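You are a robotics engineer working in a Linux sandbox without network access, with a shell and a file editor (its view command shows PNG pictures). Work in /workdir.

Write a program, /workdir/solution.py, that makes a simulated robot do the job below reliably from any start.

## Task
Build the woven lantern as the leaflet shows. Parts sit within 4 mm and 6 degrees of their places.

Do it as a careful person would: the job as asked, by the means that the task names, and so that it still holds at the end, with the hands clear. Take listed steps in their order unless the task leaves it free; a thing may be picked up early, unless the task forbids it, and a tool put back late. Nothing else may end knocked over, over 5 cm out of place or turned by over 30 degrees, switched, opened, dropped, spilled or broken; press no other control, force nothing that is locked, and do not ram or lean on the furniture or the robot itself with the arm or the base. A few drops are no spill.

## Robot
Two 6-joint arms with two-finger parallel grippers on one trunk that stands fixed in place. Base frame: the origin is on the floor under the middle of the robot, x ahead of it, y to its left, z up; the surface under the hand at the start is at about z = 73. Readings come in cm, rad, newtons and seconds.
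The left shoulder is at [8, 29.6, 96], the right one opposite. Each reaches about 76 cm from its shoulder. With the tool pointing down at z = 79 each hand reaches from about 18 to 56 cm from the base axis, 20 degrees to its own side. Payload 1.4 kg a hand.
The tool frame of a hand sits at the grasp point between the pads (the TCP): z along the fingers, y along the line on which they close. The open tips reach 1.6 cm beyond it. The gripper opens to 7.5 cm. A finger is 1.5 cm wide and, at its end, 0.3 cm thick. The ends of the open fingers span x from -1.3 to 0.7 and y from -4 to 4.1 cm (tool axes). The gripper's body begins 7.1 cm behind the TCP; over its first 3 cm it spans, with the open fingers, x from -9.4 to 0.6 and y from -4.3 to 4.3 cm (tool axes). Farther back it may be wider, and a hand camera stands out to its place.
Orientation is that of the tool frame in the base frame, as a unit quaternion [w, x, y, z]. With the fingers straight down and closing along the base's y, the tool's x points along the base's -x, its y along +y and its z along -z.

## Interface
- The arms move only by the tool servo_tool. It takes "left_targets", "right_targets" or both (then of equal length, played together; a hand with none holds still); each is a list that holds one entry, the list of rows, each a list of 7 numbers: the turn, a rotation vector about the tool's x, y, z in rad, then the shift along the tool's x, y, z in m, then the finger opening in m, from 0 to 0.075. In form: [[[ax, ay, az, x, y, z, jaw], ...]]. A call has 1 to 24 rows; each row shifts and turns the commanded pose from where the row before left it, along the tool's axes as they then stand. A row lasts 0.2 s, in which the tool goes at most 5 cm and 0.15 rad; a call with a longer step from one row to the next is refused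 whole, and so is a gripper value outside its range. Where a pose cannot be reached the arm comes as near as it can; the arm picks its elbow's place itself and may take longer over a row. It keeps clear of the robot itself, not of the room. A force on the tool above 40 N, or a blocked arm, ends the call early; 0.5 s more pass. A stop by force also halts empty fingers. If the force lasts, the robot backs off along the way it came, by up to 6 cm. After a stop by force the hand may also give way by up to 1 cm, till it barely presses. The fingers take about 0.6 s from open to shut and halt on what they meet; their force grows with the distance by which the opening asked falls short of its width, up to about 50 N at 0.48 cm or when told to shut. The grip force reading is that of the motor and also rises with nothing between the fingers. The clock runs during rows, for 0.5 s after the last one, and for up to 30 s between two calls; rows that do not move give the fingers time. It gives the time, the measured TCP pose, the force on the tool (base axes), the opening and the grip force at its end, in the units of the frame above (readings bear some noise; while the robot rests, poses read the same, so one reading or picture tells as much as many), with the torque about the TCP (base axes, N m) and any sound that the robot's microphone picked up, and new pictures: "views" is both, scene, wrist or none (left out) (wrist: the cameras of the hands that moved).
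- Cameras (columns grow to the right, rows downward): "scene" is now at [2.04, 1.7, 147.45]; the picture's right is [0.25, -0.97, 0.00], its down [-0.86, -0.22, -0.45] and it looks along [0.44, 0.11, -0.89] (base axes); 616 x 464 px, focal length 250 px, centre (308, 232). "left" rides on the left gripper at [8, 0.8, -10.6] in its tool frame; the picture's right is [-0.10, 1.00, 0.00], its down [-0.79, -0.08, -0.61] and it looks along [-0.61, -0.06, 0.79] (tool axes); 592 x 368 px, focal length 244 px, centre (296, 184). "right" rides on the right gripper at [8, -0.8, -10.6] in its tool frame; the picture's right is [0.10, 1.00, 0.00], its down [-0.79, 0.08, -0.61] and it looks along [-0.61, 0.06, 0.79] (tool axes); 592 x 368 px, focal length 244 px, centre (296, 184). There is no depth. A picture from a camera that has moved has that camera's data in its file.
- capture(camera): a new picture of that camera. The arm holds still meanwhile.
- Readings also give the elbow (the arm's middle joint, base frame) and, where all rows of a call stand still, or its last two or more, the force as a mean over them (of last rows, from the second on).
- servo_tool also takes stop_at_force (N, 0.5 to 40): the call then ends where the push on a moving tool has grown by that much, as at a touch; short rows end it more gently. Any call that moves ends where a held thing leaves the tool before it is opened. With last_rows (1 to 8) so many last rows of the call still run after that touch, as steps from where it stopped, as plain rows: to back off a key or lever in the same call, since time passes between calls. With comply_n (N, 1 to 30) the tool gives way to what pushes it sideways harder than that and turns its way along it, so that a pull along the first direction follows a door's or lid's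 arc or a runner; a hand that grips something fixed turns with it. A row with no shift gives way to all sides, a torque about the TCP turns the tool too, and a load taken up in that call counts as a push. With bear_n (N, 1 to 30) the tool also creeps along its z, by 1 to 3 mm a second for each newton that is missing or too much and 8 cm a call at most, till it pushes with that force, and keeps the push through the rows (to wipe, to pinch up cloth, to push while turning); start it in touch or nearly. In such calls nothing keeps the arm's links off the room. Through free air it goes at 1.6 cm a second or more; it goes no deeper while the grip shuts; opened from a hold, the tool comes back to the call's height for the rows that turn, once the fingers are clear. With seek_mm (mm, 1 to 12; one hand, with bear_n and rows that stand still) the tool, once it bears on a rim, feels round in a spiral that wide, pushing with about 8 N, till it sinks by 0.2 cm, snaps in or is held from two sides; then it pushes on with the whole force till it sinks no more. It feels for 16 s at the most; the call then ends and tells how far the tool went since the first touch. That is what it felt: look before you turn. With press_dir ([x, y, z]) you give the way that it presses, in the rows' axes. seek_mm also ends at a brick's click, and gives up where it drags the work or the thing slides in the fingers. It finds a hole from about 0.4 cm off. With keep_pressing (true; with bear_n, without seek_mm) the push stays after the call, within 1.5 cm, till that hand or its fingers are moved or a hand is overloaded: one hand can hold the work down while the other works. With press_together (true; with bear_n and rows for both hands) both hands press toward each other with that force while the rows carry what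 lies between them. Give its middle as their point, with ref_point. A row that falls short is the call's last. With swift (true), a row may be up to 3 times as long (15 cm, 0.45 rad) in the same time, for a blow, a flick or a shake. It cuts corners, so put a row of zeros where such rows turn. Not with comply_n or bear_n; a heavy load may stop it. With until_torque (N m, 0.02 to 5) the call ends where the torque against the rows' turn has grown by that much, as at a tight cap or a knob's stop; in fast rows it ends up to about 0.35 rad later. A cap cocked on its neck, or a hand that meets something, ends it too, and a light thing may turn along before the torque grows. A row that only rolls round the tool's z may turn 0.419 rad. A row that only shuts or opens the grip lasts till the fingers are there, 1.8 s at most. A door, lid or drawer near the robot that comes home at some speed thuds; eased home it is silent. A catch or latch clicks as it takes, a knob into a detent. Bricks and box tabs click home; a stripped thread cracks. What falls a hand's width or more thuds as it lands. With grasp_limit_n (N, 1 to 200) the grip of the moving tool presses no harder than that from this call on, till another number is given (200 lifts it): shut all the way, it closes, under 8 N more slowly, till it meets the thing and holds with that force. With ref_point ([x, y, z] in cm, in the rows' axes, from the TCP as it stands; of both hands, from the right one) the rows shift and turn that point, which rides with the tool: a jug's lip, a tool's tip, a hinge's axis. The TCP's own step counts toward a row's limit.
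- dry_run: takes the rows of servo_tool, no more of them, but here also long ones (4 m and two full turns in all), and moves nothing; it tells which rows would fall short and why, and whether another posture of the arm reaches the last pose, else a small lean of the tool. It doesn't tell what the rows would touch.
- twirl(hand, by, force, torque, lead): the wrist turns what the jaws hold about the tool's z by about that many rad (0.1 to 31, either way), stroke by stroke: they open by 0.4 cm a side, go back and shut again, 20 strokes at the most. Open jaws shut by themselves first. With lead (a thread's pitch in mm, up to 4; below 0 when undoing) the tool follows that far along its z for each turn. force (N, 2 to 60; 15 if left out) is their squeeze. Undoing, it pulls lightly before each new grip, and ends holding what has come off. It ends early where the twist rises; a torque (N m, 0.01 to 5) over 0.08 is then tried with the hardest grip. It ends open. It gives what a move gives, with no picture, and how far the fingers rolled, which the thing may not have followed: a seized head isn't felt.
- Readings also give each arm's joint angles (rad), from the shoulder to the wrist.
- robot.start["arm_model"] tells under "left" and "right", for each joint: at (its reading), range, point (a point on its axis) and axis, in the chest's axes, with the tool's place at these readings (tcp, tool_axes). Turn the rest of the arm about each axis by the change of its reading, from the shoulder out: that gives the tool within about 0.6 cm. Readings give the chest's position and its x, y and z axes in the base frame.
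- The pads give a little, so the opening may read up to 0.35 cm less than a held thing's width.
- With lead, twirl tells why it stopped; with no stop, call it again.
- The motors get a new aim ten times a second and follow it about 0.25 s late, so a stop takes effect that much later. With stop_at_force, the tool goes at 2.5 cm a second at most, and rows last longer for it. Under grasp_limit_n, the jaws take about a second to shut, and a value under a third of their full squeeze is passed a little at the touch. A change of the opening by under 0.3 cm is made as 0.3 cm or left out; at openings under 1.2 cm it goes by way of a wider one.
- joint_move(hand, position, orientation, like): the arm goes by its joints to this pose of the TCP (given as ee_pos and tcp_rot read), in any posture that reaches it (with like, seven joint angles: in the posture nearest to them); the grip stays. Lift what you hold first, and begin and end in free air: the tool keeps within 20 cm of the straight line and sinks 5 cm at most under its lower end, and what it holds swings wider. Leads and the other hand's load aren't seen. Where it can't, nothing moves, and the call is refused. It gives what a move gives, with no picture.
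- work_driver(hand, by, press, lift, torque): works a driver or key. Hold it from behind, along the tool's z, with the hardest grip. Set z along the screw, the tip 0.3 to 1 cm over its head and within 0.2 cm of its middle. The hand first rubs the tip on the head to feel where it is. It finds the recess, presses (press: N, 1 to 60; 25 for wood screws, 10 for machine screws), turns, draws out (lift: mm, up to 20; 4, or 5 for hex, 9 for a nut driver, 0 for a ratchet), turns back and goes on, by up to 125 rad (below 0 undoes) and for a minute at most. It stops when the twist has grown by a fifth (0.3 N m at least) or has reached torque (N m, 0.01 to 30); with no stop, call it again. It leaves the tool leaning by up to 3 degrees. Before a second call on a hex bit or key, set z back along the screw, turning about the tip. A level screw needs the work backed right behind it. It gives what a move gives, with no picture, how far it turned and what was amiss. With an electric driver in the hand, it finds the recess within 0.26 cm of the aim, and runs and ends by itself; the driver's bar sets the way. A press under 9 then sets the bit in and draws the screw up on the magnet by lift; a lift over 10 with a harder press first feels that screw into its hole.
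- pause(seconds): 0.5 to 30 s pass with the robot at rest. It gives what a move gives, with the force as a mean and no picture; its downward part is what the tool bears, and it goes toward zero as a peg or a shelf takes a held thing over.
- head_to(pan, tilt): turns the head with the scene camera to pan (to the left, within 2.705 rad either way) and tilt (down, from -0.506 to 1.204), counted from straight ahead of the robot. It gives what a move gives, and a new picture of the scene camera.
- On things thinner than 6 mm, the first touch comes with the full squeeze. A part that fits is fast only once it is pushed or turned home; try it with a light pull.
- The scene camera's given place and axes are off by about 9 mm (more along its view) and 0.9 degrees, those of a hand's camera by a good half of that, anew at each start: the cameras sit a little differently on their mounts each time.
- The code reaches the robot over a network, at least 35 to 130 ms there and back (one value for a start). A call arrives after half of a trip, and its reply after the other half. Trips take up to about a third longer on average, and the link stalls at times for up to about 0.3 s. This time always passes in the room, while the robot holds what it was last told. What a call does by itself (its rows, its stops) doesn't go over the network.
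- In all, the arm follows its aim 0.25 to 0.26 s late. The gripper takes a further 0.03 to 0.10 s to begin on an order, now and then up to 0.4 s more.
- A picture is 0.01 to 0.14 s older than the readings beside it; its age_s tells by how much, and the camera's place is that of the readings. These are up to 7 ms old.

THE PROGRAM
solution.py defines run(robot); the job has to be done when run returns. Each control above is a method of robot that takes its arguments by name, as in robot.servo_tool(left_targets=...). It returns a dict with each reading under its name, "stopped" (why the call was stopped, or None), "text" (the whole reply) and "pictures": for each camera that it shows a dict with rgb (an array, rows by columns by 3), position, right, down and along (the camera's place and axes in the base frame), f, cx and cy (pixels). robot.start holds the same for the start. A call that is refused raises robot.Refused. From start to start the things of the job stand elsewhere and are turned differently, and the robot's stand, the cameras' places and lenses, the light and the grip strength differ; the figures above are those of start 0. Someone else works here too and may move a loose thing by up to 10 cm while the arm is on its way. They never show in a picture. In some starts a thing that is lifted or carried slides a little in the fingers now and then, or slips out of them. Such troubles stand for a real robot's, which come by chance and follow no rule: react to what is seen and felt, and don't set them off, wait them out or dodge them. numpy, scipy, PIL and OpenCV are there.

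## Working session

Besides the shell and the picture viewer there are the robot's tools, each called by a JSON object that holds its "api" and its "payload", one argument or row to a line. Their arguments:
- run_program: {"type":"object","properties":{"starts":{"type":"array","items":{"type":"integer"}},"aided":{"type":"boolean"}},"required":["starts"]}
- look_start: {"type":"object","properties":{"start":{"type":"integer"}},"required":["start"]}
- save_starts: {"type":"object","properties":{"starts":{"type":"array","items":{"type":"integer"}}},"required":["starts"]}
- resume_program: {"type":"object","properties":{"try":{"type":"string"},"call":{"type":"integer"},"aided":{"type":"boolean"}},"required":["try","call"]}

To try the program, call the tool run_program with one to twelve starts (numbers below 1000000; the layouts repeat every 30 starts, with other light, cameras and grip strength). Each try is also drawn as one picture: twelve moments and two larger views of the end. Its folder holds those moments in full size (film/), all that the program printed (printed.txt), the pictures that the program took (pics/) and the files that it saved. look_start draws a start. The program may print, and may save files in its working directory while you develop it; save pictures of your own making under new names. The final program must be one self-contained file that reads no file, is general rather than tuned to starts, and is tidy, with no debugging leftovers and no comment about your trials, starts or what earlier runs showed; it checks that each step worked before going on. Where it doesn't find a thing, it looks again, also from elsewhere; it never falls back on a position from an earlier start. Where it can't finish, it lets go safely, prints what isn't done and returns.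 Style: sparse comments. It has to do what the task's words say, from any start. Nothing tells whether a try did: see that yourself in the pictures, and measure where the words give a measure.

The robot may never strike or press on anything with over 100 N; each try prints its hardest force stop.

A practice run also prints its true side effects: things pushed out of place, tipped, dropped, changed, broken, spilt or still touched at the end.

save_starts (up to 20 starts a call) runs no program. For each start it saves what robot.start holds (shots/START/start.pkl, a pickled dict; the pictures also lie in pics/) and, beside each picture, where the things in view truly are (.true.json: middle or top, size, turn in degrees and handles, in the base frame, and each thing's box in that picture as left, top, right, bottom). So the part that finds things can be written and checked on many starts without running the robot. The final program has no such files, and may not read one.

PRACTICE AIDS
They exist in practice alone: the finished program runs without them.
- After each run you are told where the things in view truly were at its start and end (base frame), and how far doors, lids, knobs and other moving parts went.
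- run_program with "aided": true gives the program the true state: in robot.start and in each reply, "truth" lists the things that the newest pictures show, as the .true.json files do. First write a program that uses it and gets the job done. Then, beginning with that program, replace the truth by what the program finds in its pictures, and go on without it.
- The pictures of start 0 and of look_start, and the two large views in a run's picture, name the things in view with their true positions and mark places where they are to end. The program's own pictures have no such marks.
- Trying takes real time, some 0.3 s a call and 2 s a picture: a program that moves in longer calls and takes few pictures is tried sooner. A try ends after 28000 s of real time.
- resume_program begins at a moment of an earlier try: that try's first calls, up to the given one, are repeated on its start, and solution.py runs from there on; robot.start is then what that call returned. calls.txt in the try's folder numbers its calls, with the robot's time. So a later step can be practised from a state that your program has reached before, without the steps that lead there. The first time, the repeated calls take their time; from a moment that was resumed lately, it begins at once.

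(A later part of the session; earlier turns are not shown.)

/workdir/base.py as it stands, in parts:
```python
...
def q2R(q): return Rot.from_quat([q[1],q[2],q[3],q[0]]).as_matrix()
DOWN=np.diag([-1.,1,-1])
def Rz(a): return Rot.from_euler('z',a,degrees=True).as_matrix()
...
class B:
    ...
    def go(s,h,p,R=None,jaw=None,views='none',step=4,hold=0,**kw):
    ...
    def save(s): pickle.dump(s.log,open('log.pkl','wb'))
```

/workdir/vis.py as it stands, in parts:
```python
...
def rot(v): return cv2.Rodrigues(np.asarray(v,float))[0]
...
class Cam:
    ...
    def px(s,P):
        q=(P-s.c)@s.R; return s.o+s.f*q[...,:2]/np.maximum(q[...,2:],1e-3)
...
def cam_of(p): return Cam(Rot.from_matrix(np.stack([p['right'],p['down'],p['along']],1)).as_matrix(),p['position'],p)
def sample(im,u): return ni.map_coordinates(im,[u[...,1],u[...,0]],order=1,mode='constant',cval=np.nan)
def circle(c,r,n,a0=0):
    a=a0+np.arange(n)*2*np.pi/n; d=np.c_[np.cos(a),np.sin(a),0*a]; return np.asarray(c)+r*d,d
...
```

View /workdir/pics/a.png

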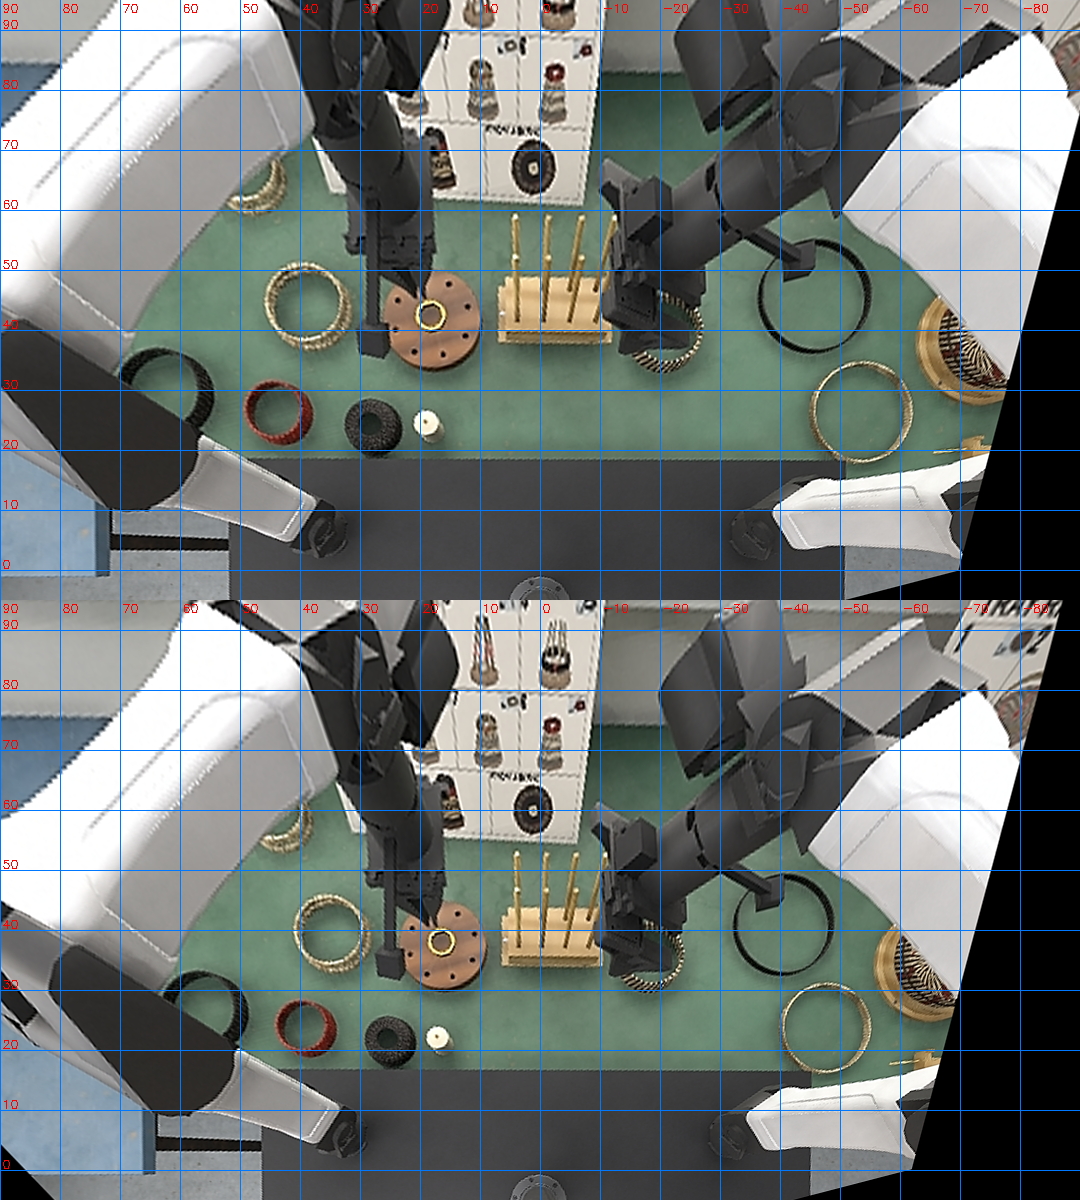

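```bash
cd /workdir
cat > tips.py <<'E'
import pickle
from vis import *
from base import q2R
from scipy.optimize import least_squares
np.set_printoptions(suppress=True,precision=2,linewidth=160)
def tip_px(pic,u,side):
    x0,y0=int(u[0])-26,int(u[1])-26
    im=pic['rgb'][y0:y0+72,x0:x0+52].astype(np.float32)
    g=cv2.resize(im[...,1],None,fx=4,fy=4,interpolation=cv2.INTER_CUBIC)
    lo,hi=np.percentile(g[-40:],15),np.median(g[:60])
    if hi<1.5*lo: return None
    lab,n=ni.label(ni.binary_opening(g<(lo+hi)/2,iterations=2)); ids=lab[-1][lab[-1]>0]
    if not len(ids): return None
    m=lab==np.bincount(ids).argmax(); y,x=np.nonzero(m); t=y.min()
    if t<8 or m[t+12].sum()>40: return None
    k=y<t+10
    return np.array([x0+(x[k].mean()+.5)/4-.5,y0+(t+.5)/4-.5])
if __name__=='__main__':
  for h in ['left','right']:
    V=[];crops=[]
    for s in range(30):
        st=pickle.load(open(f'shots/{s}/start.pkl','rb')); p=st['pictures'][h]; cam=cam_of(p); R=q2R(st[h+'_tcp_rot']); t=np.array(st[h+'_ee_pos'])
        P=np.array([[0.6,-3.9,1.55],[0.6,3.9,1.55]])@R.T+t; u=cam.px(P); ob=[tip_px(p,u[i],i) for i in range(2)]
        o=cv2.resize(p['rgb'][135:185,205:390],None,fx=2,fy=2,interpolation=cv2.INTER_CUBIC)
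        for q in ob:
            if q is not None: cv2.circle(o,(int((q[0]-205+.5)*2),int((q[1]-135+.5)*2)),1,(255,0,0),-1)
        crops.append(o)
        if any(o is None for o in ob): continue
        r=least_squares(lambda v:(Cam(cam.R,cam.c+cam.R@v,p).px(P)-ob).ravel(),np.zeros(3)); V.append(np.r_[r.x,r.fun])
    V=np.array(V); print(h,len(V),'mean',V.mean(0),'sd',V.std(0)); print(V[:,:3].T)
    cv2.imwrite(f'pics/t{h}.png',np.vstack([np.hstack(crops[i:i+5]) for i in range(0,30,5)])[...,::-1])
E
python3 tips.py
```

```text
left 23 mean [-0.12 -0.16  0.17 -0.03 -0.36  0.03  0.35] sd [0.33 0.25 0.56 0.09 1.11 0.09 1.07]
[[-0.56  0.17  0.7  -0.11 -0.23 -0.42  0.25 -0.08 -0.2  -0.35  0.04 -0.24  0.56  0.04 -0.48 -0.43 -0.43 -0.3  -0.46  0.13 -0.22 -0.33  0.28]
 [ 0.   -0.59 -0.65 -0.05 -0.1  -0.63  0.21  0.09 -0.64 -0.04 -0.17 -0.09 -0.06 -0.14 -0.14 -0.18  0.16  0.26 -0.1  -0.09 -0.22 -0.32 -0.14]
 [-0.26 -0.2  -0.68  0.84  0.17  0.07 -0.43 -0.39  0.58  1.42  0.25  0.71  0.35  1.16 -0.5   0.69  0.57 -0.34 -0.33 -0.03  0.75 -0.11 -0.34]]
right 21 mean [ 0.11  0.01 -0.06  0.15 -1.67 -0.15  1.73] sd [0.45 0.54 1.15 0.27 3.15 0.28 3.25]
[[-0.23  0.4   0.83 -0.4  -0.07  1.06  0.12  0.11  1.01 -0.15  0.19 -0.45  0.42 -0.28  0.03  0.41  0.07 -0.32  0.3  -0.05 -0.58]
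 [-0.18 -0.24  0.3  -0.54 -0.52  1.1  -0.45 -0.07  1.27  0.47  0.2  -0.22  0.65 -0.48  0.4  -0.5   0.01  0.12  0.26 -0.67 -0.73]
 [ 0.58 -0.87 -0.53 -0.41  0.15 -2.03 -0.64  1.14 -3.35 -0.05  0.65  2.57  0.08 -0.39 -0.29  0.16 -0.12  1.18  0.39  0.69 -0.08]]
```

View /workdir/pics/tleft.png

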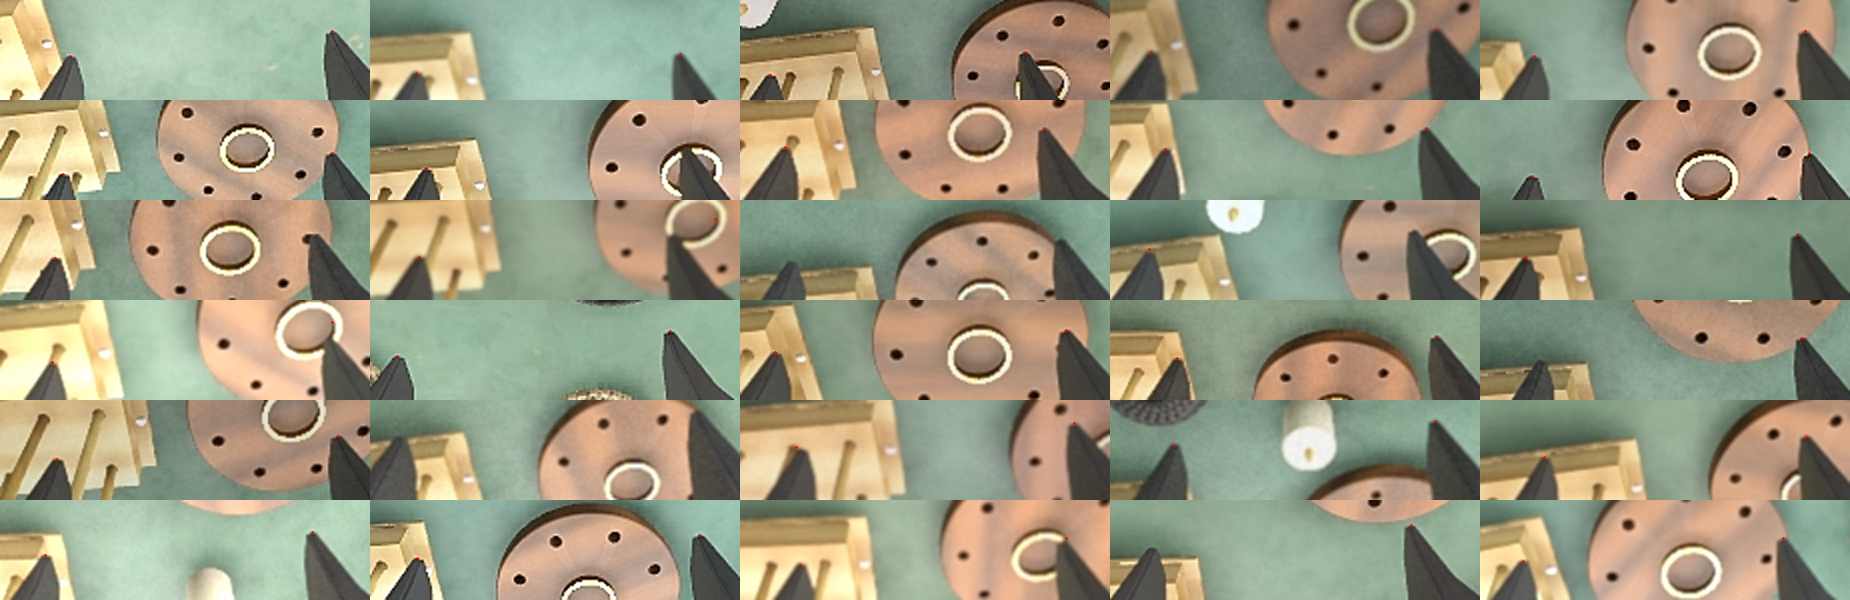

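```bash
cd /workdir; cat > fing.py <<'E'
import pickle
from vis import *
from base import q2R
np.set_printoptions(suppress=True,precision=2,linewidth=160)
ZO=np.array([1.5,0.5,-0.5,-1.5,-2.5,-4,-5.5]); TH=np.array([0.3,0.5,0.7,0.95,1.25,1.8,2.2])
ZI=np.array([1.5,0.7,0,-1,-2,-3]); XI=np.array([-0.7,-1.5,-2.2,-3.0,-3.8,-4.9]); ZT=1.55
def model(m,gap=7.5):
    th,xi,zt=m[:7],m[7:13],m[13]; P=[];D=[]
    for s in(-1,1):
        z=np.linspace(1.2,-5.2,24); P.append(np.c_[0.6+0*z,s*(gap/2+np.interp(-z,-ZO,th)),z]); D.append(np.tile([0,s,0.3],(24,1)))
        z=np.linspace(1.3,-2.8,16); P.append(np.c_[np.interp(-z,-ZI,xi),s*gap/2+0*z,z]); D.append(np.tile([0,-s,0],(16,1)))
        P.append(np.array([[0.6,s*(gap/2+y),zt] for y in(0.1,0.15,0.2)])); D.append(np.tile([0.7,0,0.7],(3,1)))
    return np.vstack(P),np.vstack(D)
def scan(im,u,n,reach):
    s=np.arange(-reach-1,reach+1.01,0.25); v=sample(im,u[:,None]+s[:,None]*n[:,None])
    g=np.nan_to_num(v[:,6:]-v[:,:-6]); k=np.clip(g.argmax(1),2,g.shape[1]-3); i=np.arange(len(u))
    w=np.stack([np.maximum(g[i,np.clip(k+j,0,g.shape[1]-1)]-0.5*g[i,k],0) for j in range(-6,7)],1)
    return s[k+3]+0.25*(w@np.arange(-6,7))/(w.sum(1)+1e-9),g[i,k]
def normals(cam,P,D):
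    u=cam.px(P); n=np.zeros_like(u)
    for a,b in[(0,24),(24,40),(40,43),(43,67),(67,83),(83,86)]:
        t=np.gradient(u[a:b],axis=0); n[a:b]=np.c_[t[:,1],-t[:,0]]
    n/=np.linalg.norm(n,axis=1)[:,None]; return n*np.sign(np.sum(n*(cam.px(P+.01*D)-u),1))[:,None]
data=[]
m=np.r_[TH,XI,ZT]
for h in['left','right']:
  for s in range(30):
    st=pickle.load(open(f'shots/{s}/start.pkl','rb')); p=st['pictures'][h]; c=cam_of(p); R=q2R(st[h+'_tcp_rot']); t=np.array(st[h+'_ee_pos'])
    cam=Cam(R.T@c.R,R.T@(c.c-t),p); im=p['rgb'].max(2).astype(np.float32); im=np.log(im+10)
    P,D=model(m); n=normals(cam,P,D); best=[]; sm=cv2.GaussianBlur(im,(0,0),1.5)
    G=np.stack(np.meshgrid(np.arange(-1.2,1.21,.15),np.arange(-1.2,1.21,.15),np.arange(-1.8,1.81,.3)),-1).reshape(-1,3)@cam.R.T
    u=cam.px(P[None]-G[:,None]); sc=np.nansum(np.clip(sample(sm,u+3*n)-sample(sm,u-3*n),-.6,.6),1)
    data.append([im,cam,np.r_[0,0,0,G[sc.argmax()]],p,h])
def mv(cam,v): return Cam(rot(v[:3])@cam.R,cam.c+v[3:],cam.p)
for it,reach in enumerate([7,6,5,4,3,3,2,2,2,2]):
    N=len(data); A=np.zeros((14+6*N,)*2); b=np.zeros(14+6*N); rs=[]
    for i,(im,cam,v,p,h) in enumerate(data):
        P,D=model(m); c=mv(cam,v); u=c.px(P); n=normals(c,P,D); r,st=scan(im,u,n,reach)
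        J=np.stack([np.sum((c.px(model(m+1e-4*e)[0])-u)*n,1) for e in np.eye(14)]+[np.sum((mv(cam,v+1e-4*e).px(P)-u)*n,1) for e in np.eye(6)],1)/1e-4
        w=(st>0.2)/(1+(r/(0.3*reach))**2)/0.5**2; ix=np.r_[:14,14+6*i:20+6*i]
        A[np.ix_(ix,ix)]+=J.T@(J*w[:,None]); b[ix]+=J.T@(w*r); pr=1/np.r_[[.008]*3,[.45]*3]**2
        A[ix[14:],ix[14:]]+=pr; b[ix[14:]]-=pr*v; rs.append(np.median(abs(r)))
    A[np.arange(14),np.arange(14)]+=4; x=np.linalg.solve(A,b); m=m+x[:14]
    for i,d in enumerate(data): d[2]=d[2]+x[14+6*i:20+6*i]
print(m,np.array(rs)); V=np.array([np.r_[np.degrees(d[2][:3]),d[2][3:]@d[1].R] for d in data]); print(V[:30].mean(0),V[30:].mean(0),V.std(0),abs(V).max(0))
o=[]
for im,cam,v,p,h in [data[i] for i in(3,11,20,33,41,55)]:
    a=cv2.resize(p['rgb'][120:330,110:490],None,fx=1.6,fy=1.6)
    for q in mv(cam,v).px(model(m)[0]): cv2.circle(a,(int((q[0]-110+.5)*1.6),int((q[1]-120+.5)*1.6)),1,(255,0,0),-1)
    o.append(a)
cv2.imwrite('pics/a.png',np.vstack([np.hstack(o[:3]),np.hstack(o[3:])])[...,::-1])
print(data[0][1].c,data[0][1].R.T.round(4).tolist(),data[30][1].c)
E
python3 fing.py
```

```text
[ 0.28  0.46  0.63  1.03  1.45  2.09  2.44 -1.36 -2.01 -2.46 -3.11 -3.74 -4.45  2.04] [0.1  0.21 0.18 0.2  0.15 0.14 0.14 0.16 0.14 0.2  0.13 0.24 0.18 0.2  0.13 0.21 0.19 0.13 0.14 0.14 0.14 0.18 0.18 0.16 0.14 0.11 0.19 0.24 0.15 0.21 0.15
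 0.18 0.13 0.17 0.12 0.11 0.14 0.13 0.15 0.13 0.15 0.14 0.16 0.15 0.12 0.12 0.16 0.21 0.13 0.14 0.16 0.12 0.11 0.12 0.17 0.17 0.16 0.13 0.12 0.16]
[ 0.19  0.3   0.23  0.02 -0.43  0.69] [-0.14  0.1  -0.21 -0.01 -0.4   0.82] [0.31 0.26 0.31 0.32 0.28 0.57] [0.91 0.96 0.68 0.88 0.97 2.  ]
[  7.99   0.78 -10.65] [[-0.098, 0.9952, -0.0001], [-0.7869, -0.0776, -0.6122], [-0.6093, -0.06, 0.7907]] [  8.    -0.78 -10.64]
```

View /workdir/pics/a.png

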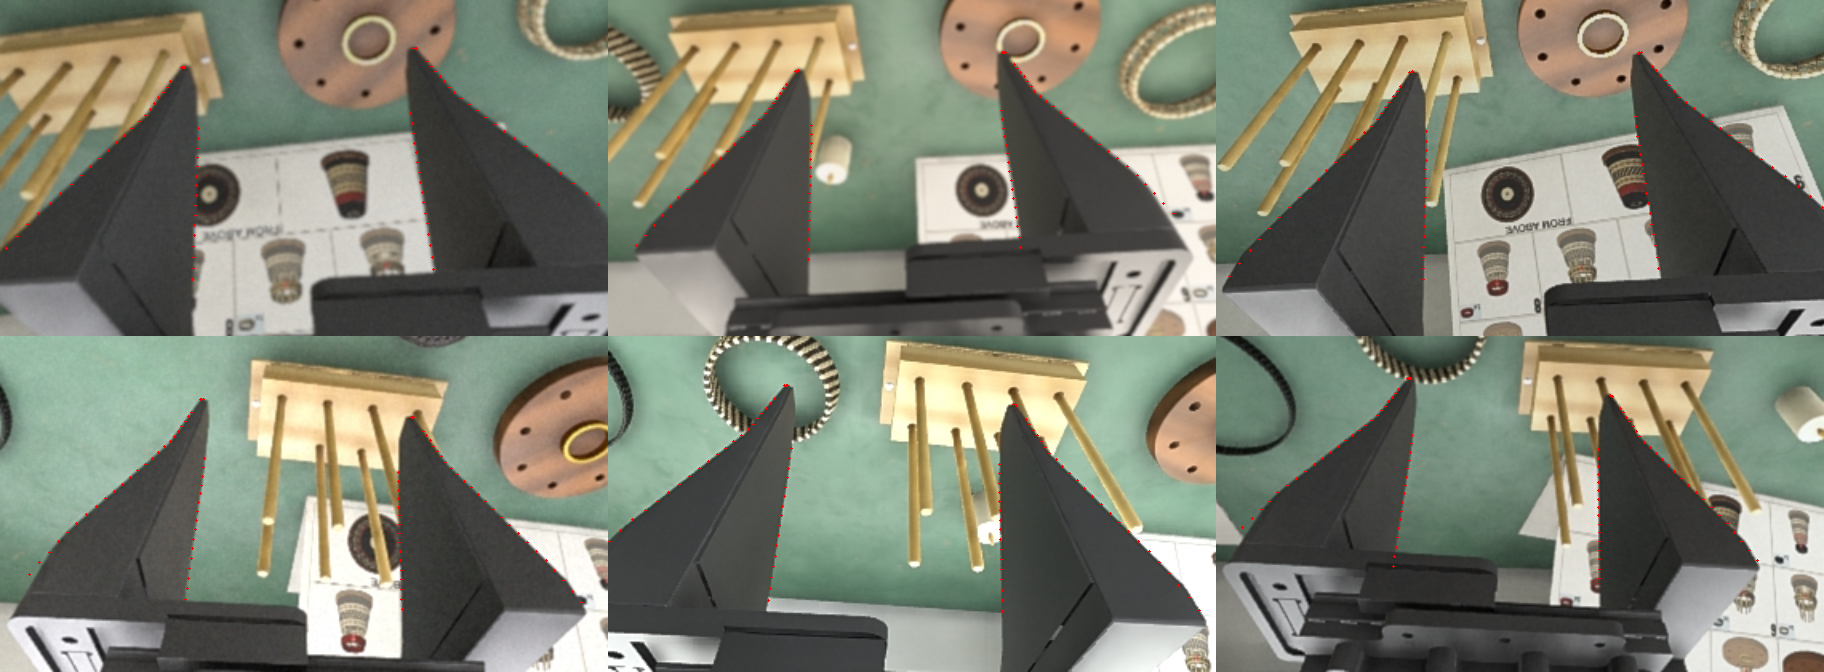

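```bash
cd /workdir; python3 - <<'E'
s=open('fing.py').read()
s=s.replace("ZO=np.array([1.5,0.5,-0.5,-1.5,-2.5,-4,-5.5]); TH=np.array([0.3,0.5,0.7,0.95,1.25,1.8,2.2])","ZO=np.array([1.2,0.5,-0.5,-1.2,-2,-3,-4.5]); TH=np.array([0.3,0.5,0.7,0.9,1.2,1.6,2.1])")
s=s.replace("np.linspace(1.2,-5.2,24); P.append(np.c_[0.6+0*z","np.linspace(1.0,-4.2,24); P.append(np.c_[m[14]+0*z").replace("[[0.6,s*","[[m[14],s*").replace("np.linspace(1.3,-2.8,16)","np.linspace(1.0,-2.8,16)").replace("ZI=np.array([1.5,0.7,0,-1,-2,-3])","ZI=np.array([1.0,0.5,0,-1,-2,-3])")
s=s.replace("m=np.r_[TH,XI,ZT]","m=np.r_[TH,XI,ZT,0.6]").replace("14+6*","15+6*").replace("np.eye(14)","np.eye(15)").replace(":14,","##").replace("##",":15,").replace("20+6*i","21+6*i").replace("ix[14:]","ix[15:]").replace("np.arange(14)","np.arange(15)").replace("x[:14]","x[:15]")
s=s.replace("    A[np.arange(15)","    M=np.c_[np.zeros((6,15)),np.tile(np.diag([50,50,50,1,1,1]),N)]/N*2000; A+=M.T@M; b-=M.T@(M[:,15:]@np.concatenate([d[2] for d in data]))\n    A[np.arange(15)")
open('fing.py','w').write(s)
E
python3 fing.py
```

```text
[ 0.2   0.33  0.51  0.62  0.92  1.35  1.97 -0.89 -1.36 -1.8  -2.45 -3.09 -3.72  1.22  0.66] [0.1  0.2  0.13 0.14 0.11 0.12 0.12 0.12 0.13 0.12 0.13 0.17 0.11 0.15 0.16 0.14 0.17 0.09 0.12 0.13 0.11 0.14 0.13 0.13 0.15 0.14 0.08 0.17 0.11 0.18 0.17
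 0.13 0.1  0.15 0.15 0.1  0.12 0.14 0.12 0.1  0.16 0.16 0.12 0.12 0.1  0.12 0.11 0.14 0.09 0.12 0.14 0.11 0.1  0.09 0.13 0.13 0.13 0.1  0.14 0.13]
[ 0.05  0.09  0.12 -0.03 -0.01 -0.06] [-0.05 -0.09 -0.12  0.03  0.02  0.07] [0.25 0.27 0.25 0.32 0.28 0.58] [0.79 0.87 0.54 0.87 0.7  1.26]
[  7.99   0.78 -10.65] [[-0.098, 0.9952, -0.0001], [-0.7869, -0.0776, -0.6122], [-0.6093, -0.06, 0.7907]] [  8.    -0.78 -10.64]
```

```bash
cd /workdir
grep -B12 -A3 leaflet lay.txt | grep -E "==|leaflet|ribs" | cut -c1-100
cat base.py > solution.py; cat >> solution.py <<'E'
def run(robot):
    b=B(robot)
    for h,s in (('left',1),('right',-1)):
        p=b.cmd[h][0]; b.go(h,[p[0],p[1],max(p[2],100)],DOWN)
        b.go(h,[27,s*32,101],DOWN)
        b.go(h,[23,s*46,101],Rz(s*45)@DOWN)
        b.go(h,[10,s*53,101],Rz(s*80)@DOWN)
    b.log.append(robot.head_to(pan=0.25,tilt=1.0))
    b.save()
E
```

```text
== 0 [31.61, 23.67, 96.57] [27.23, -3.46, 96.58] [0.251, 1.103] [0.01, 0.01, 96.02] f [250.4, 244.1,
    leaflet [67.7, 28.3, 86.3] [42.0, 19.3, 26.5] -82.0 [73.0, 99.5]
   ribs [(40.5, -4.3, 90.0, 18.1, 0.8), (40.5, -0.1, 90.0, 18.1, 0.8), (40.5, 4.1, 90.0, 18.1, 0.8),
== 1 [32.01, 9.51, 96.62] [24.78, -47.23, 102.2] [0.192, 1.089] [0.02, -0.01, 95.99] f [269.1, 244.1
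   ribs [(40.5, -14.3, 90.0, 18.1, 0.8), (40.5, -10.1, 90.0, 18.1, 0.8), (40.5, -5.9, 90.0, 18.1, 0.
== 22 [29.86, 15.12, 96.56] [26.6, -6.65, 96.57] [0.311, 1.155] [0.01, -0.01, 96.0] f [245.6, 244.1,
    leaflet [70.3, 17.9, 86.3] [42.0, 19.3, 26.5] -88.0 [73.0, 99.5]
   ribs [(40.5, -4.3, 90.0, 18.1, 0.8), (40.5, -0.1, 90.0, 18.1, 0.8), (40.5, 4.1, 90.0, 18.1, 0.8),
== 23 [27.22, 3.21, 96.57] [31.78, -23.43, 101.06] [0.054, 1.077] [0.01, 0.01, 96.01] f [300.5, 244.
```

{"api": "run_program", "payload": {
  "starts": [0,4,8,10,12,17,22,23,28,29]
}}

```text
start 0: the program ran to its end; ended at 14 s after 9 calls; force stops 0; side effects: none; picture: runs/007_start0/film.png
truly, at the start (base frame, cm): drilled lantern foot middle [28.8, 28.0, 74.5], turned 21.0 degrees; battery candle middle [59.8, -0.4, 76.3], turned -155.0 degrees; cane rib middle [40.5, 8.3, 82.5], turned 90.0 degrees; cane rib middle [40.5, 4.1, 82.5], turned 90.0 degrees; cane rib middle [40.5, -0.1, 82.5], turned 90.0 degrees; cane rib middle [40.5, -4.3, 82.5], turned 90.0 degrees; cane rib middle [45.5, 8.3, 82.5], turned 90.0 degrees; cane rib middle [45.5, 4.1, 82.5], turned 90.0 degrees; cane rib middle [45.5, -0.1, 82.5], turned 90.0 degrees; cane rib middle [45.5, -4.3, 82.5], turned 90.0 degrees; wide openwork band middle [41.4, 50.1, 74.5], turned -93.0 degrees; striped lantern band middle [29.6, -22.0, 74.5], turned -35.0 degrees; narrow openwork band middle [59.6, 63.4, 74.5], turned 109.0 degrees; red lantern band middle [26.9, 50.8, 74.5], turned 85.0 degrees; black lantern crown middle [30.4, 5.5, 74.3], turned 91.0 degrees; leaflet middle [67.7, 28.3, 86.3], turned -82.0 degrees
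truly, at the end (base frame, cm): drilled lantern foot middle [28.8, 28.0, 74.5], turned 21.0 degrees; battery candle middle [59.8, -0.4, 76.3], turned -155.0 degrees; cane rib middle [40.5, 8.3, 82.5], turned 90.0 degrees; cane rib middle [40.5, 4.1, 82.5], turned 90.0 degrees; cane rib middle [40.5, -0.1, 82.5], turned 90.0 degrees; cane rib middle [40.5, -4.3, 82.5], turned 90.0 degrees; cane rib middle [45.5, 8.3, 82.5], turned 90.0 degrees; cane rib middle [45.5, 4.1, 82.5], turned 90.0 degrees; cane rib middle [45.5, -0.1, 82.5], turned 90.0 degrees; cane rib middle [45.5, -4.3, 82.5], turned 90.0 degrees; black lantern band middle [29.3, 68.8, 74.5], turned -123.0 degrees; wide openwork band middle [41.4, 50.1, 74.5], turned -93.0 degrees; striped lantern band middle [29.6, -22.0, 74.5], turned -35.0 degrees; narrow openwork band middle [59.6, 63.4, 74.5], turned 109.0 degrees; red lantern band middle [26.9, 50.8, 74.5], turned 85.0 degrees; black lantern crown middle [30.4, 5.5, 74.3], turned 91.0 degrees

start 4: the program ran to its end; ended at 13 s after 9 calls; force stops 0; side effects: none; picture: runs/007_start4/film.png
truly, at the start (base frame, cm): drilled lantern foot middle [43.9, 13.6, 74.5], turned 177.0 degrees; battery candle middle [64.5, -13.1, 76.3], turned 53.0 degrees; cane rib middle [45.5, -6.7, 82.5], turned 90.0 degrees; cane rib middle [45.5, -10.9, 82.5], turned 90.0 degrees; cane rib middle [45.5, -15.1, 82.5], turned 90.0 degrees; cane rib middle [45.5, -19.3, 82.5], turned 90.0 degrees; cane rib middle [50.5, -6.7, 82.5], turned 90.0 degrees; cane rib middle [50.5, -10.9, 82.5], turned 90.0 degrees; cane rib middle [50.5, -15.1, 82.5], turned 90.0 degrees; cane rib middle [50.5, -19.3, 82.5], turned 90.0 degrees;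 black lantern band middle [37.0, 52.9, 74.5], turned 107.0 degrees; wide openwork band middle [49.0, 33.3, 74.5], turned -62.0 degrees; striped lantern band middle [34.9, -34.2, 74.5], turned 117.0 degrees; narrow openwork band middle [67.1, 49.8, 74.5], turned -167.0 degrees; red lantern band middle [27.5, 24.6, 74.5], turned -100.0 degrees; black lantern crown middle [27.8, 5.7, 74.3], turned -160.0 degrees
truly, at the end (base frame, cm): drilled lantern foot middle [43.9, 13.6, 74.5], turned 177.0 degrees; battery candle middle [64.5, -13.1, 76.3], turned 53.0 degrees; cane rib middle [45.5, -6.7, 82.5], turned 90.0 degrees; cane rib middle [45.5, -10.9, 82.5], turned 90.0 degrees; cane rib middle [45.5, -15.1, 82.5], turned 90.0 degrees; cane rib middle [45.5, -19.3, 82.5], turned 90.0 degrees; cane rib middle [50.5, -6.7, 82.5], turned 90.0 degrees; cane rib middle [50.5, -10.9, 82.5], turned 90.0 degrees; cane rib middle [50.5, -15.1, 82.5], turned 90.0 degrees; cane rib middle [50.5, -19.3, 82.5], turned 90.0 degrees; black lantern band middle [37.0, 52.9, 74.5], turned 107.0 degrees; wide openwork band middle [49.0, 33.3, 74.5], turned -62.0 degrees; striped lantern band middle [34.9, -34.2, 74.5], turned 117.0 degrees; narrow openwork band middle [67.1, 49.8, 74.5], turned -167.0 degrees; red lantern band middle [27.5, 24.6, 74.5], turned -100.0 degrees; black lantern crown middle [27.8, 5.7, 74.3], turned -160.0 degrees

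start 8: the program ran to its end; ended at 13 s after 9 calls; force stops 0; side effects: none; picture: runs/007_start8/film.png
truly, at the start (base frame, cm): drilled lantern foot middle [35.2, 22.2, 74.5], turned 162.0 degrees; battery candle middle [17.9, 13.0, 76.3], turned 82.0 degrees; cane rib middle [40.5, 3.3, 82.5], turned 90.0 degrees; cane rib middle [40.5, -0.9, 82.5], turned 90.0 degrees; cane rib middle [40.5, -5.1, 82.5], turned 90.0 degrees; cane rib middle [40.5, -9.3, 82.5], turned 90.0 degrees; cane rib middle [45.5, 3.3, 82.5], turned 90.0 degrees; cane rib middle [45.5, -0.9, 82.5], turned 90.0 degrees; cane rib middle [45.5, -5.1, 82.5], turned 90.0 degrees; cane rib middle [45.5, -9.3, 82.5], turned 90.0 degrees; black lantern band middle [33.1, 60.5, 74.5], turned 15.0 degrees; wide openwork band middle [38.7, 41.8, 74.5], turned 101.0 degrees; striped lantern band middle [30.3, -22.2, 74.5], turned 91.0 degrees; narrow openwork band middle [53.0, 61.3, 74.5], turned 154.0 degrees; red lantern band middle [22.3, 39.1, 74.5], turned -178.0 degrees; black lantern crown middle [26.3, -4.2, 74.3], turned -54.0 degrees
truly, at the end (base frame, cm): drilled lantern foot middle [35.2, 22.2, 74.5], turned 162.0 degrees; battery candle middle [17.9, 13.0, 76.3], turned 82.0 degrees; cane rib middle [40.5, 3.3, 82.5], turned 90.0 degrees; cane rib middle [40.5, -0.9, 82.5], turned 90.0 degrees; cane rib middle [40.5, -5.1, 82.5], turned 90.0 degrees; cane rib middle [40.5, -9.3, 82.5], turned 90.0 degrees; cane rib middle [45.5, 3.3, 82.5], turned 90.0 degrees; cane rib middle [45.5, -0.9, 82.5], turned 90.0 degrees; cane rib middle [45.5, -5.1, 82.5], turned 90.0 degrees; cane rib middle [45.5, -9.3, 82.5], turned 90.0 degrees; black lantern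 band middle [33.1, 60.5, 74.5], turned 15.0 degrees; wide openwork band middle [38.7, 41.8, 74.5], turned 101.0 degrees; striped lantern band middle [30.3, -22.2, 74.5], turned 91.0 degrees; narrow openwork band middle [53.0, 61.3, 74.5], turned 154.0 degrees; red lantern band middle [22.3, 39.1, 74.5], turned -178.0 degrees; black lantern crown middle [26.3, -4.2, 74.3], turned -54.0 degrees

start 10: the program ran to its end; ended at 13 s after 9 calls; force stops 0; side effects: none; picture: runs/007_start10/film.png
truly, at the start (base frame, cm): drilled lantern foot middle [44.6, 13.1, 74.5], turned 1.0 degrees; battery candle middle [55.7, -4.7, 76.3], turned 58.0 degrees; cane rib middle [40.5, -1.7, 82.5], turned 90.0 degrees; cane rib middle [40.5, -5.9, 82.5], turned 90.0 degrees; cane rib middle [40.5, -10.1, 82.5], turned 90.0 degrees; cane rib middle [40.5, -14.3, 82.5], turned 90.0 degrees; cane rib middle [45.5, -1.7, 82.5], turned 90.0 degrees; cane rib middle [45.5, -5.9, 82.5], turned 90.0 degrees; cane rib middle [45.5, -10.1, 82.5], turned 90.0 degrees; cane rib middle [45.5, -14.3, 82.5], turned 90.0 degrees; black lantern band middle [26.4, 54.3, 74.5], turned -71.0 degrees; wide openwork band middle [43.2, 33.8, 74.5], turned -60.0 degrees; striped lantern band middle [25.6, -16.0, 74.5], turned 174.0 degrees; narrow openwork band middle [50.6, 55.6, 74.5], turned 1.0 degrees; red lantern band middle [23.2, 35.5, 74.5], turned 10.0 degrees; black lantern crown middle [59.1, -20.4, 74.3], turned -13.0 degrees
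truly, at the end (base frame, cm): drilled lantern foot middle [44.6, 13.1, 74.5], turned 1.0 degrees; battery candle middle [55.7, -4.7, 76.3], turned 58.0 degrees; cane rib middle [40.5, -1.7, 82.5], turned 90.0 degrees; cane rib middle [40.5, -5.9, 82.5], turned 90.0 degrees; cane rib middle [40.5, -10.1, 82.5], turned 90.0 degrees; cane rib middle [40.5, -14.3, 82.5], turned 90.0 degrees; cane rib middle [45.5, -1.7, 82.5], turned 90.0 degrees; cane rib middle [45.5, -5.9, 82.5], turned 90.0 degrees; cane rib middle [45.5, -10.1, 82.5], turned 90.0 degrees; cane rib middle [45.5, -14.3, 82.5], turned 90.0 degrees; black lantern band middle [26.4, 54.3, 74.5], turned -71.0 degrees; wide openwork band middle [43.2, 33.8, 74.5], turned -60.0 degrees; striped lantern band middle [25.6, -16.0, 74.5], turned 174.0 degrees; narrow openwork band middle [50.6, 55.6, 74.5], turned 1.0 degrees; red lantern band middle [23.2, 35.5, 74.5], turned 10.0 degrees; black lantern crown middle [59.1, -20.4, 74.3], turned -13.0 degrees

start 12: the program ran to its end; ended at 14 s after 9 calls; force stops 0; side effects: none; picture: runs/007_start12/film.png
truly, at the start (base frame, cm): drilled lantern foot middle [46.7, 11.3, 74.5], turned -137.0 degrees; battery candle middle [65.9, -12.2, 76.3], turned -57.0 degrees; cane rib middle [45.5, -1.7, 82.5], turned 90.0 degrees; cane rib middle [45.5, -5.9, 82.5], turned 90.0 degrees; cane rib middle [45.5, -10.1, 82.5], turned 90.0 degrees; cane rib middle [45.5, -14.3, 82.5], turned 90.0 degrees; cane rib middle [50.5, -1.7, 82.5], turned 90.0 degrees; cane rib middle [50.5, -5.9, 82.5], turned 90.0 degrees; cane rib middle [50.5, -10.1, 82.5], turned 90.0 degrees; cane rib middle [50.5, -14.3, 82.5], turned 90.0 degrees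; black lantern band middle [32.2, 58.3, 74.5], turned -41.0 degrees; wide openwork band middle [53.8, 33.6, 74.5], turned 3.0 degrees; striped lantern band middle [31.6, -28.1, 74.5], turned -141.0 degrees; narrow openwork band middle [60.4, 55.9, 74.5], turned 59.0 degrees; red lantern band middle [35.3, 35.9, 74.5], turned -11.0 degrees; black lantern crown middle [29.3, -7.7, 74.3], turned -68.0 degrees
truly, at the end (base frame, cm): drilled lantern foot middle [46.7, 11.3, 74.5], turned -137.0 degrees; battery candle middle [65.9, -12.2, 76.3], turned -57.0 degrees; cane rib middle [45.5, -1.7, 82.5], turned 90.0 degrees; cane rib middle [45.5, -5.9, 82.5], turned 90.0 degrees; cane rib middle [45.5, -10.1, 82.5], turned 90.0 degrees; cane rib middle [45.5, -14.3, 82.5], turned 90.0 degrees; cane rib middle [50.5, -1.7, 82.5], turned 90.0 degrees; cane rib middle [50.5, -5.9, 82.5], turned 90.0 degrees; cane rib middle [50.5, -10.1, 82.5], turned 90.0 degrees; cane rib middle [50.5, -14.3, 82.5], turned 90.0 degrees; black lantern band middle [32.2, 58.3, 74.5], turned -41.0 degrees; wide openwork band middle [53.8, 33.6, 74.5], turned 3.0 degrees; striped lantern band middle [31.6, -28.1, 74.5], turned -141.0 degrees; narrow openwork band middle [60.4, 55.9, 74.5], turned 59.0 degrees; red lantern band middle [35.3, 35.9, 74.5], turned -11.0 degrees; black lantern crown middle [29.3, -7.7, 74.3], turned -68.0 degrees

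start 17: the program ran to its end; ended at 14 s after 9 calls; force stops 0; side effects: none; picture: runs/007_start17/film.png
truly, at the start (base frame, cm): drilled lantern foot middle [42.9, 15.1, 74.5], turned -93.0 degrees; battery candle middle [24.1, 17.0, 76.3], turned 152.0 degrees; cane rib middle [40.5, -1.7, 82.5], turned 90.0 degrees; cane rib middle [40.5, -5.9, 82.5], turned 90.0 degrees; cane rib middle [40.5, -10.1, 82.5], turned 90.0 degrees; cane rib middle [40.5, -14.3, 82.5], turned 90.0 degrees; cane rib middle [45.5, -1.7, 82.5], turned 90.0 degrees; cane rib middle [45.5, -5.9, 82.5], turned 90.0 degrees; cane rib middle [45.5, -10.1, 82.5], turned 90.0 degrees; cane rib middle [45.5, -14.3, 82.5], turned 90.0 degrees; black lantern band middle [26.6, 53.8, 74.5], turned -90.0 degrees; wide openwork band middle [43.1, 42.3, 74.5], turned -173.0 degrees; striped lantern band middle [55.6, -22.8, 74.5], turned -101.0 degrees; narrow openwork band middle [60.3, 51.0, 74.5], turned 63.0 degrees; red lantern band middle [25.0, 37.2, 74.5], turned -59.0 degrees; black lantern crown middle [23.8, 6.2, 74.3], turned 64.0 degrees
truly, at the end (base frame, cm): drilled lantern foot middle [42.9, 15.1, 74.5], turned -93.0 degrees; battery candle middle [24.1, 17.0, 76.3], turned 152.0 degrees; cane rib middle [40.5, -1.7, 82.5], turned 90.0 degrees; cane rib middle [40.5, -5.9, 82.5], turned 90.0 degrees; cane rib middle [40.5, -10.1, 82.5], turned 90.0 degrees; cane rib middle [40.5, -14.3, 82.5], turned 90.0 degrees; cane rib middle [45.5, -1.7, 82.5], turned 90.0 degrees; cane rib middle [45.5, -5.9, 82.5], turned 90.0 degrees; cane rib middle [45.5, -10.1, 82.5], turned 90.0 degrees; cane rib middle [45.5, -14.3, 82.5], turned 90.0 degrees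; black lantern band middle [26.6, 53.8, 74.5], turned -90.0 degrees; wide openwork band middle [43.1, 42.3, 74.5], turned -173.0 degrees; striped lantern band middle [55.6, -22.8, 74.5], turned -101.0 degrees; narrow openwork band middle [60.3, 51.0, 74.5], turned 63.0 degrees; red lantern band middle [25.0, 37.2, 74.5], turned -59.0 degrees; black lantern crown middle [23.8, 6.2, 74.3], turned 64.0 degrees

start 22: the program ran to its end; ended at 14 s after 9 calls; force stops 0; side effects: none; picture: runs/007_start22/film.png
truly, at the start (base frame, cm): drilled lantern foot middle [43.9, 28.4, 74.5], turned -177.0 degrees; battery candle middle [19.6, 18.0, 76.3], turned -175.0 degrees; cane rib middle [40.5, 8.3, 82.5], turned 90.0 degrees; cane rib middle [40.5, 4.1, 82.5], turned 90.0 degrees; cane rib middle [40.5, -0.1, 82.5], turned 90.0 degrees; cane rib middle [40.5, -4.3, 82.5], turned 90.0 degrees; cane rib middle [45.5, 8.3, 82.5], turned 90.0 degrees; cane rib middle [45.5, 4.1, 82.5], turned 90.0 degrees; cane rib middle [45.5, -0.1, 82.5], turned 90.0 degrees; cane rib middle [45.5, -4.3, 82.5], turned 90.0 degrees; wide openwork band middle [46.6, 50.5, 74.5], turned 80.0 degrees; striped lantern band middle [30.3, -22.4, 74.5], turned -2.0 degrees; narrow openwork band middle [51.4, 67.6, 74.5], turned -55.0 degrees; red lantern band middle [27.4, 43.7, 74.5], turned 5.0 degrees; black lantern crown middle [23.5, -5.5, 74.3], turned -125.0 degrees; leaflet middle [70.3, 17.9, 86.3], turned -88.0 degrees
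truly, at the end (base frame, cm): drilled lantern foot middle [43.9, 28.4, 74.5], turned -177.0 degrees; battery candle middle [19.6, 18.0, 76.3], turned -175.0 degrees; cane rib middle [40.5, 8.3, 82.5], turned 90.0 degrees; cane rib middle [40.5, 4.1, 82.5], turned 90.0 degrees; cane rib middle [40.5, -0.1, 82.5], turned 90.0 degrees; cane rib middle [40.5, -4.3, 82.5], turned 90.0 degrees; cane rib middle [45.5, 8.3, 82.5], turned 90.0 degrees; cane rib middle [45.5, 4.1, 82.5], turned 90.0 degrees; cane rib middle [45.5, -0.1, 82.5], turned 90.0 degrees; cane rib middle [45.5, -4.3, 82.5], turned 90.0 degrees; black lantern band middle [28.6, 63.7, 74.5], turned 95.0 degrees; wide openwork band middle [46.6, 50.5, 74.5], turned 80.0 degrees; striped lantern band middle [30.3, -22.4, 74.5], turned -2.0 degrees; narrow openwork band middle [51.4, 67.6, 74.5], turned -55.0 degrees; red lantern band middle [27.4, 43.7, 74.5], turned 5.0 degrees; black lantern crown middle [23.5, -5.5, 74.3], turned -125.0 degrees

start 23: the program ran to its end; ended at 14 s after 9 calls; force stops 0; side effects: none; picture: runs/007_start23/film.png
truly, at the start (base frame, cm): drilled lantern foot middle [51.6, 8.2, 74.5], turned 4.0 degrees; battery candle middle [38.4, 2.6, 76.3], turned -150.0 degrees; cane rib middle [45.5, -11.7, 82.5], turned 90.0 degrees; cane rib middle [45.5, -15.9, 82.5], turned 90.0 degrees; cane rib middle [45.5, -20.1, 82.5], turned 90.0 degrees; cane rib middle [45.5, -24.3, 82.5], turned 90.0 degrees; cane rib middle [50.5, -11.7, 82.5], turned 90.0 degrees; cane rib middle [50.5, -15.9, 82.5], turned 90.0 degrees; cane rib middle [50.5, -20.1, 82.5], turned 90.0 degrees; cane rib middle [50.5, -24.3, 82.5], turned 90.0 degrees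; black lantern band middle [32.3, 44.6, 74.5], turned 178.0 degrees; wide openwork band middle [55.3, 26.9, 74.5], turned -86.0 degrees; striped lantern band middle [40.5, -39.8, 74.5], turned -70.0 degrees; narrow openwork band middle [55.6, 44.4, 74.5], turned 178.0 degrees; red lantern band middle [31.2, 14.3, 74.5], turned -60.0 degrees; black lantern crown middle [32.7, -8.2, 74.3], turned -58.0 degrees
truly, at the end (base frame, cm): drilled lantern foot middle [51.6, 8.2, 74.5], turned 4.0 degrees; battery candle middle [38.4, 2.6, 76.3], turned -150.0 degrees; cane rib middle [45.5, -11.7, 82.5], turned 90.0 degrees; cane rib middle [45.5, -15.9, 82.5], turned 90.0 degrees; cane rib middle [45.5, -20.1, 82.5], turned 90.0 degrees; cane rib middle [45.5, -24.3, 82.5], turned 90.0 degrees; cane rib middle [50.5, -11.7, 82.5], turned 90.0 degrees; cane rib middle [50.5, -15.9, 82.5], turned 90.0 degrees; cane rib middle [50.5, -20.1, 82.5], turned 90.0 degrees; cane rib middle [50.5, -24.3, 82.5], turned 90.0 degrees; black lantern band middle [32.3, 44.6, 74.5], turned 178.0 degrees; wide openwork band middle [55.3, 26.9, 74.5], turned -86.0 degrees; striped lantern band middle [40.5, -39.8, 74.5], turned -70.0 degrees; narrow openwork band middle [55.6, 44.4, 74.5], turned 178.0 degrees; red lantern band middle [31.2, 14.3, 74.5], turned -60.0 degrees; black lantern crown middle [32.7, -8.2, 74.3], turned -58.0 degrees

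start 28: the program ran to its end; ended at 14 s after 9 calls; force stops 0; side effects: none; picture: runs/007_start28/film.png
truly, at the start (base frame, cm): drilled lantern foot middle [31.9, 21.2, 74.5], turned -6.0 degrees; battery candle middle [55.6, 23.5, 76.3], turned 125.0 degrees; cane rib middle [45.5, 3.3, 82.5], turned 90.0 degrees; cane rib middle [45.5, -0.9, 82.5], turned 90.0 degrees; cane rib middle [45.5, -5.1, 82.5], turned 90.0 degrees; cane rib middle [45.5, -9.3, 82.5], turned 90.0 degrees; cane rib middle [50.5, 3.3, 82.5], turned 90.0 degrees; cane rib middle [50.5, -0.9, 82.5], turned 90.0 degrees; cane rib middle [50.5, -5.1, 82.5], turned 90.0 degrees; cane rib middle [50.5, -9.3, 82.5], turned 90.0 degrees; black lantern band middle [30.5, 56.8, 74.5], turned -91.0 degrees; wide openwork band middle [46.7, 38.8, 74.5], turned -95.0 degrees; striped lantern band middle [29.2, -13.3, 74.5], turned -69.0 degrees; narrow openwork band middle [60.6, 57.9, 74.5], turned -105.0 degrees; red lantern band middle [31.2, 38.8, 74.5], turned -72.0 degrees; black lantern crown middle [30.3, 3.3, 74.3], turned -27.0 degrees
truly, at the end (base frame, cm): drilled lantern foot middle [31.9, 21.2, 74.5], turned -6.0 degrees; battery candle middle [55.6, 23.5, 76.3], turned 125.0 degrees; cane rib middle [45.5, 3.3, 82.5], turned 90.0 degrees; cane rib middle [45.5, -0.9, 82.5], turned 90.0 degrees; cane rib middle [45.5, -5.1, 82.5], turned 90.0 degrees; cane rib middle [45.5, -9.3, 82.5], turned 90.0 degrees; cane rib middle [50.5, 3.3, 82.5], turned 90.0 degrees; cane rib middle [50.5, -0.9, 82.5], turned 90.0 degrees; cane rib middle [50.5, -5.1, 82.5], turned 90.0 degrees; cane rib middle [50.5, -9.3, 82.5], turned 90.0 degrees; black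 lantern band middle [30.5, 56.8, 74.5], turned -91.0 degrees; wide openwork band middle [46.7, 38.8, 74.5], turned -95.0 degrees; striped lantern band middle [29.2, -13.3, 74.5], turned -69.0 degrees; narrow openwork band middle [60.6, 57.9, 74.5], turned -105.0 degrees; red lantern band middle [31.2, 38.8, 74.5], turned -72.0 degrees; black lantern crown middle [30.3, 3.3, 74.3], turned -27.0 degrees

start 29: the program ran to its end; ended at 14 s after 9 calls; force stops 0; side effects: none; picture: runs/007_start29/film.png
truly, at the start (base frame, cm): drilled lantern foot middle [44.3, 16.9, 74.5], turned -50.0 degrees; battery candle middle [28.8, 23.5, 76.3], turned -90.0 degrees; cane rib middle [40.5, 3.3, 82.5], turned 90.0 degrees; cane rib middle [40.5, -0.9, 82.5], turned 90.0 degrees; cane rib middle [40.5, -5.1, 82.5], turned 90.0 degrees; cane rib middle [40.5, -9.3, 82.5], turned 90.0 degrees; cane rib middle [45.5, 3.3, 82.5], turned 90.0 degrees; cane rib middle [45.5, -0.9, 82.5], turned 90.0 degrees; cane rib middle [45.5, -5.1, 82.5], turned 90.0 degrees; cane rib middle [45.5, -9.3, 82.5], turned 90.0 degrees; black lantern band middle [27.6, 56.4, 74.5], turned -114.0 degrees; wide openwork band middle [43.4, 37.4, 74.5], turned -8.0 degrees; striped lantern band middle [30.3, -25.5, 74.5], turned 170.0 degrees; narrow openwork band middle [53.2, 58.8, 74.5], turned -99.0 degrees; red lantern band middle [26.0, 38.1, 74.5], turned 171.0 degrees; black lantern crown middle [66.5, -5.7, 74.3], turned 86.0 degrees
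truly, at the end (base frame, cm): drilled lantern foot middle [44.3, 16.9, 74.5], turned -50.0 degrees; battery candle middle [28.8, 23.5, 76.3], turned -90.0 degrees; cane rib middle [40.5, 3.3, 82.5], turned 90.0 degrees; cane rib middle [40.5, -0.9, 82.5], turned 90.0 degrees; cane rib middle [40.5, -5.1, 82.5], turned 90.0 degrees; cane rib middle [40.5, -9.3, 82.5], turned 90.0 degrees; cane rib middle [45.5, 3.3, 82.5], turned 90.0 degrees; cane rib middle [45.5, -0.9, 82.5], turned 90.0 degrees; cane rib middle [45.5, -5.1, 82.5], turned 90.0 degrees; cane rib middle [45.5, -9.3, 82.5], turned 90.0 degrees; black lantern band middle [27.6, 56.4, 74.5], turned -114.0 degrees; wide openwork band middle [43.4, 37.4, 74.5], turned -8.0 degrees; striped lantern band middle [30.3, -25.5, 74.5], turned 170.0 degrees; narrow openwork band middle [53.2, 58.8, 74.5], turned -99.0 degrees; red lantern band middle [26.0, 38.1, 74.5], turned 171.0 degrees; black lantern crown middle [66.5, -5.7, 74.3], turned 86.0 degrees
```

```bash
cd /workdir
python3 - <<'E'
import pickle,numpy as np,cv2
from vis import *
outs=[]
for s in [0,4,8,10,12,17,22,23,28,29]:
    p=pickle.load(open(f'runs/007_start{s}/log.pkl','rb'))[-1]['pictures']['scene']; cam=cam_of(p)
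    S=4; Y,X=np.meshgrid(np.arange(85*S,-70*S,-1)/S,np.arange(85*S,10*S,-1)/S)
    U=cam.px(np.stack([X,Y,73.5+0*X],-1)).astype(np.float32); o=cv2.remap(p['rgb'],U[...,0],U[...,1],cv2.INTER_CUBIC)
    for g in range(-60,85,20): cv2.putText(o,str(g),((85-g)*S-5,12),0,0.4,(255,0,0))
    for g in range(20,85,20): cv2.putText(o,str(g),(2,(85-g)*S+4),0,0.4,(255,0,0))
    cv2.putText(o,str(s),(300,290),0,0.7,(255,255,0)); outs.append(o)
outs+=[0*o]*2
cv2.imwrite('pics/a.png',np.vstack([np.hstack(outs[i:i+3]) for i in range(0,12,3)])[...,::-1])
E
```

```text
(no output)
```

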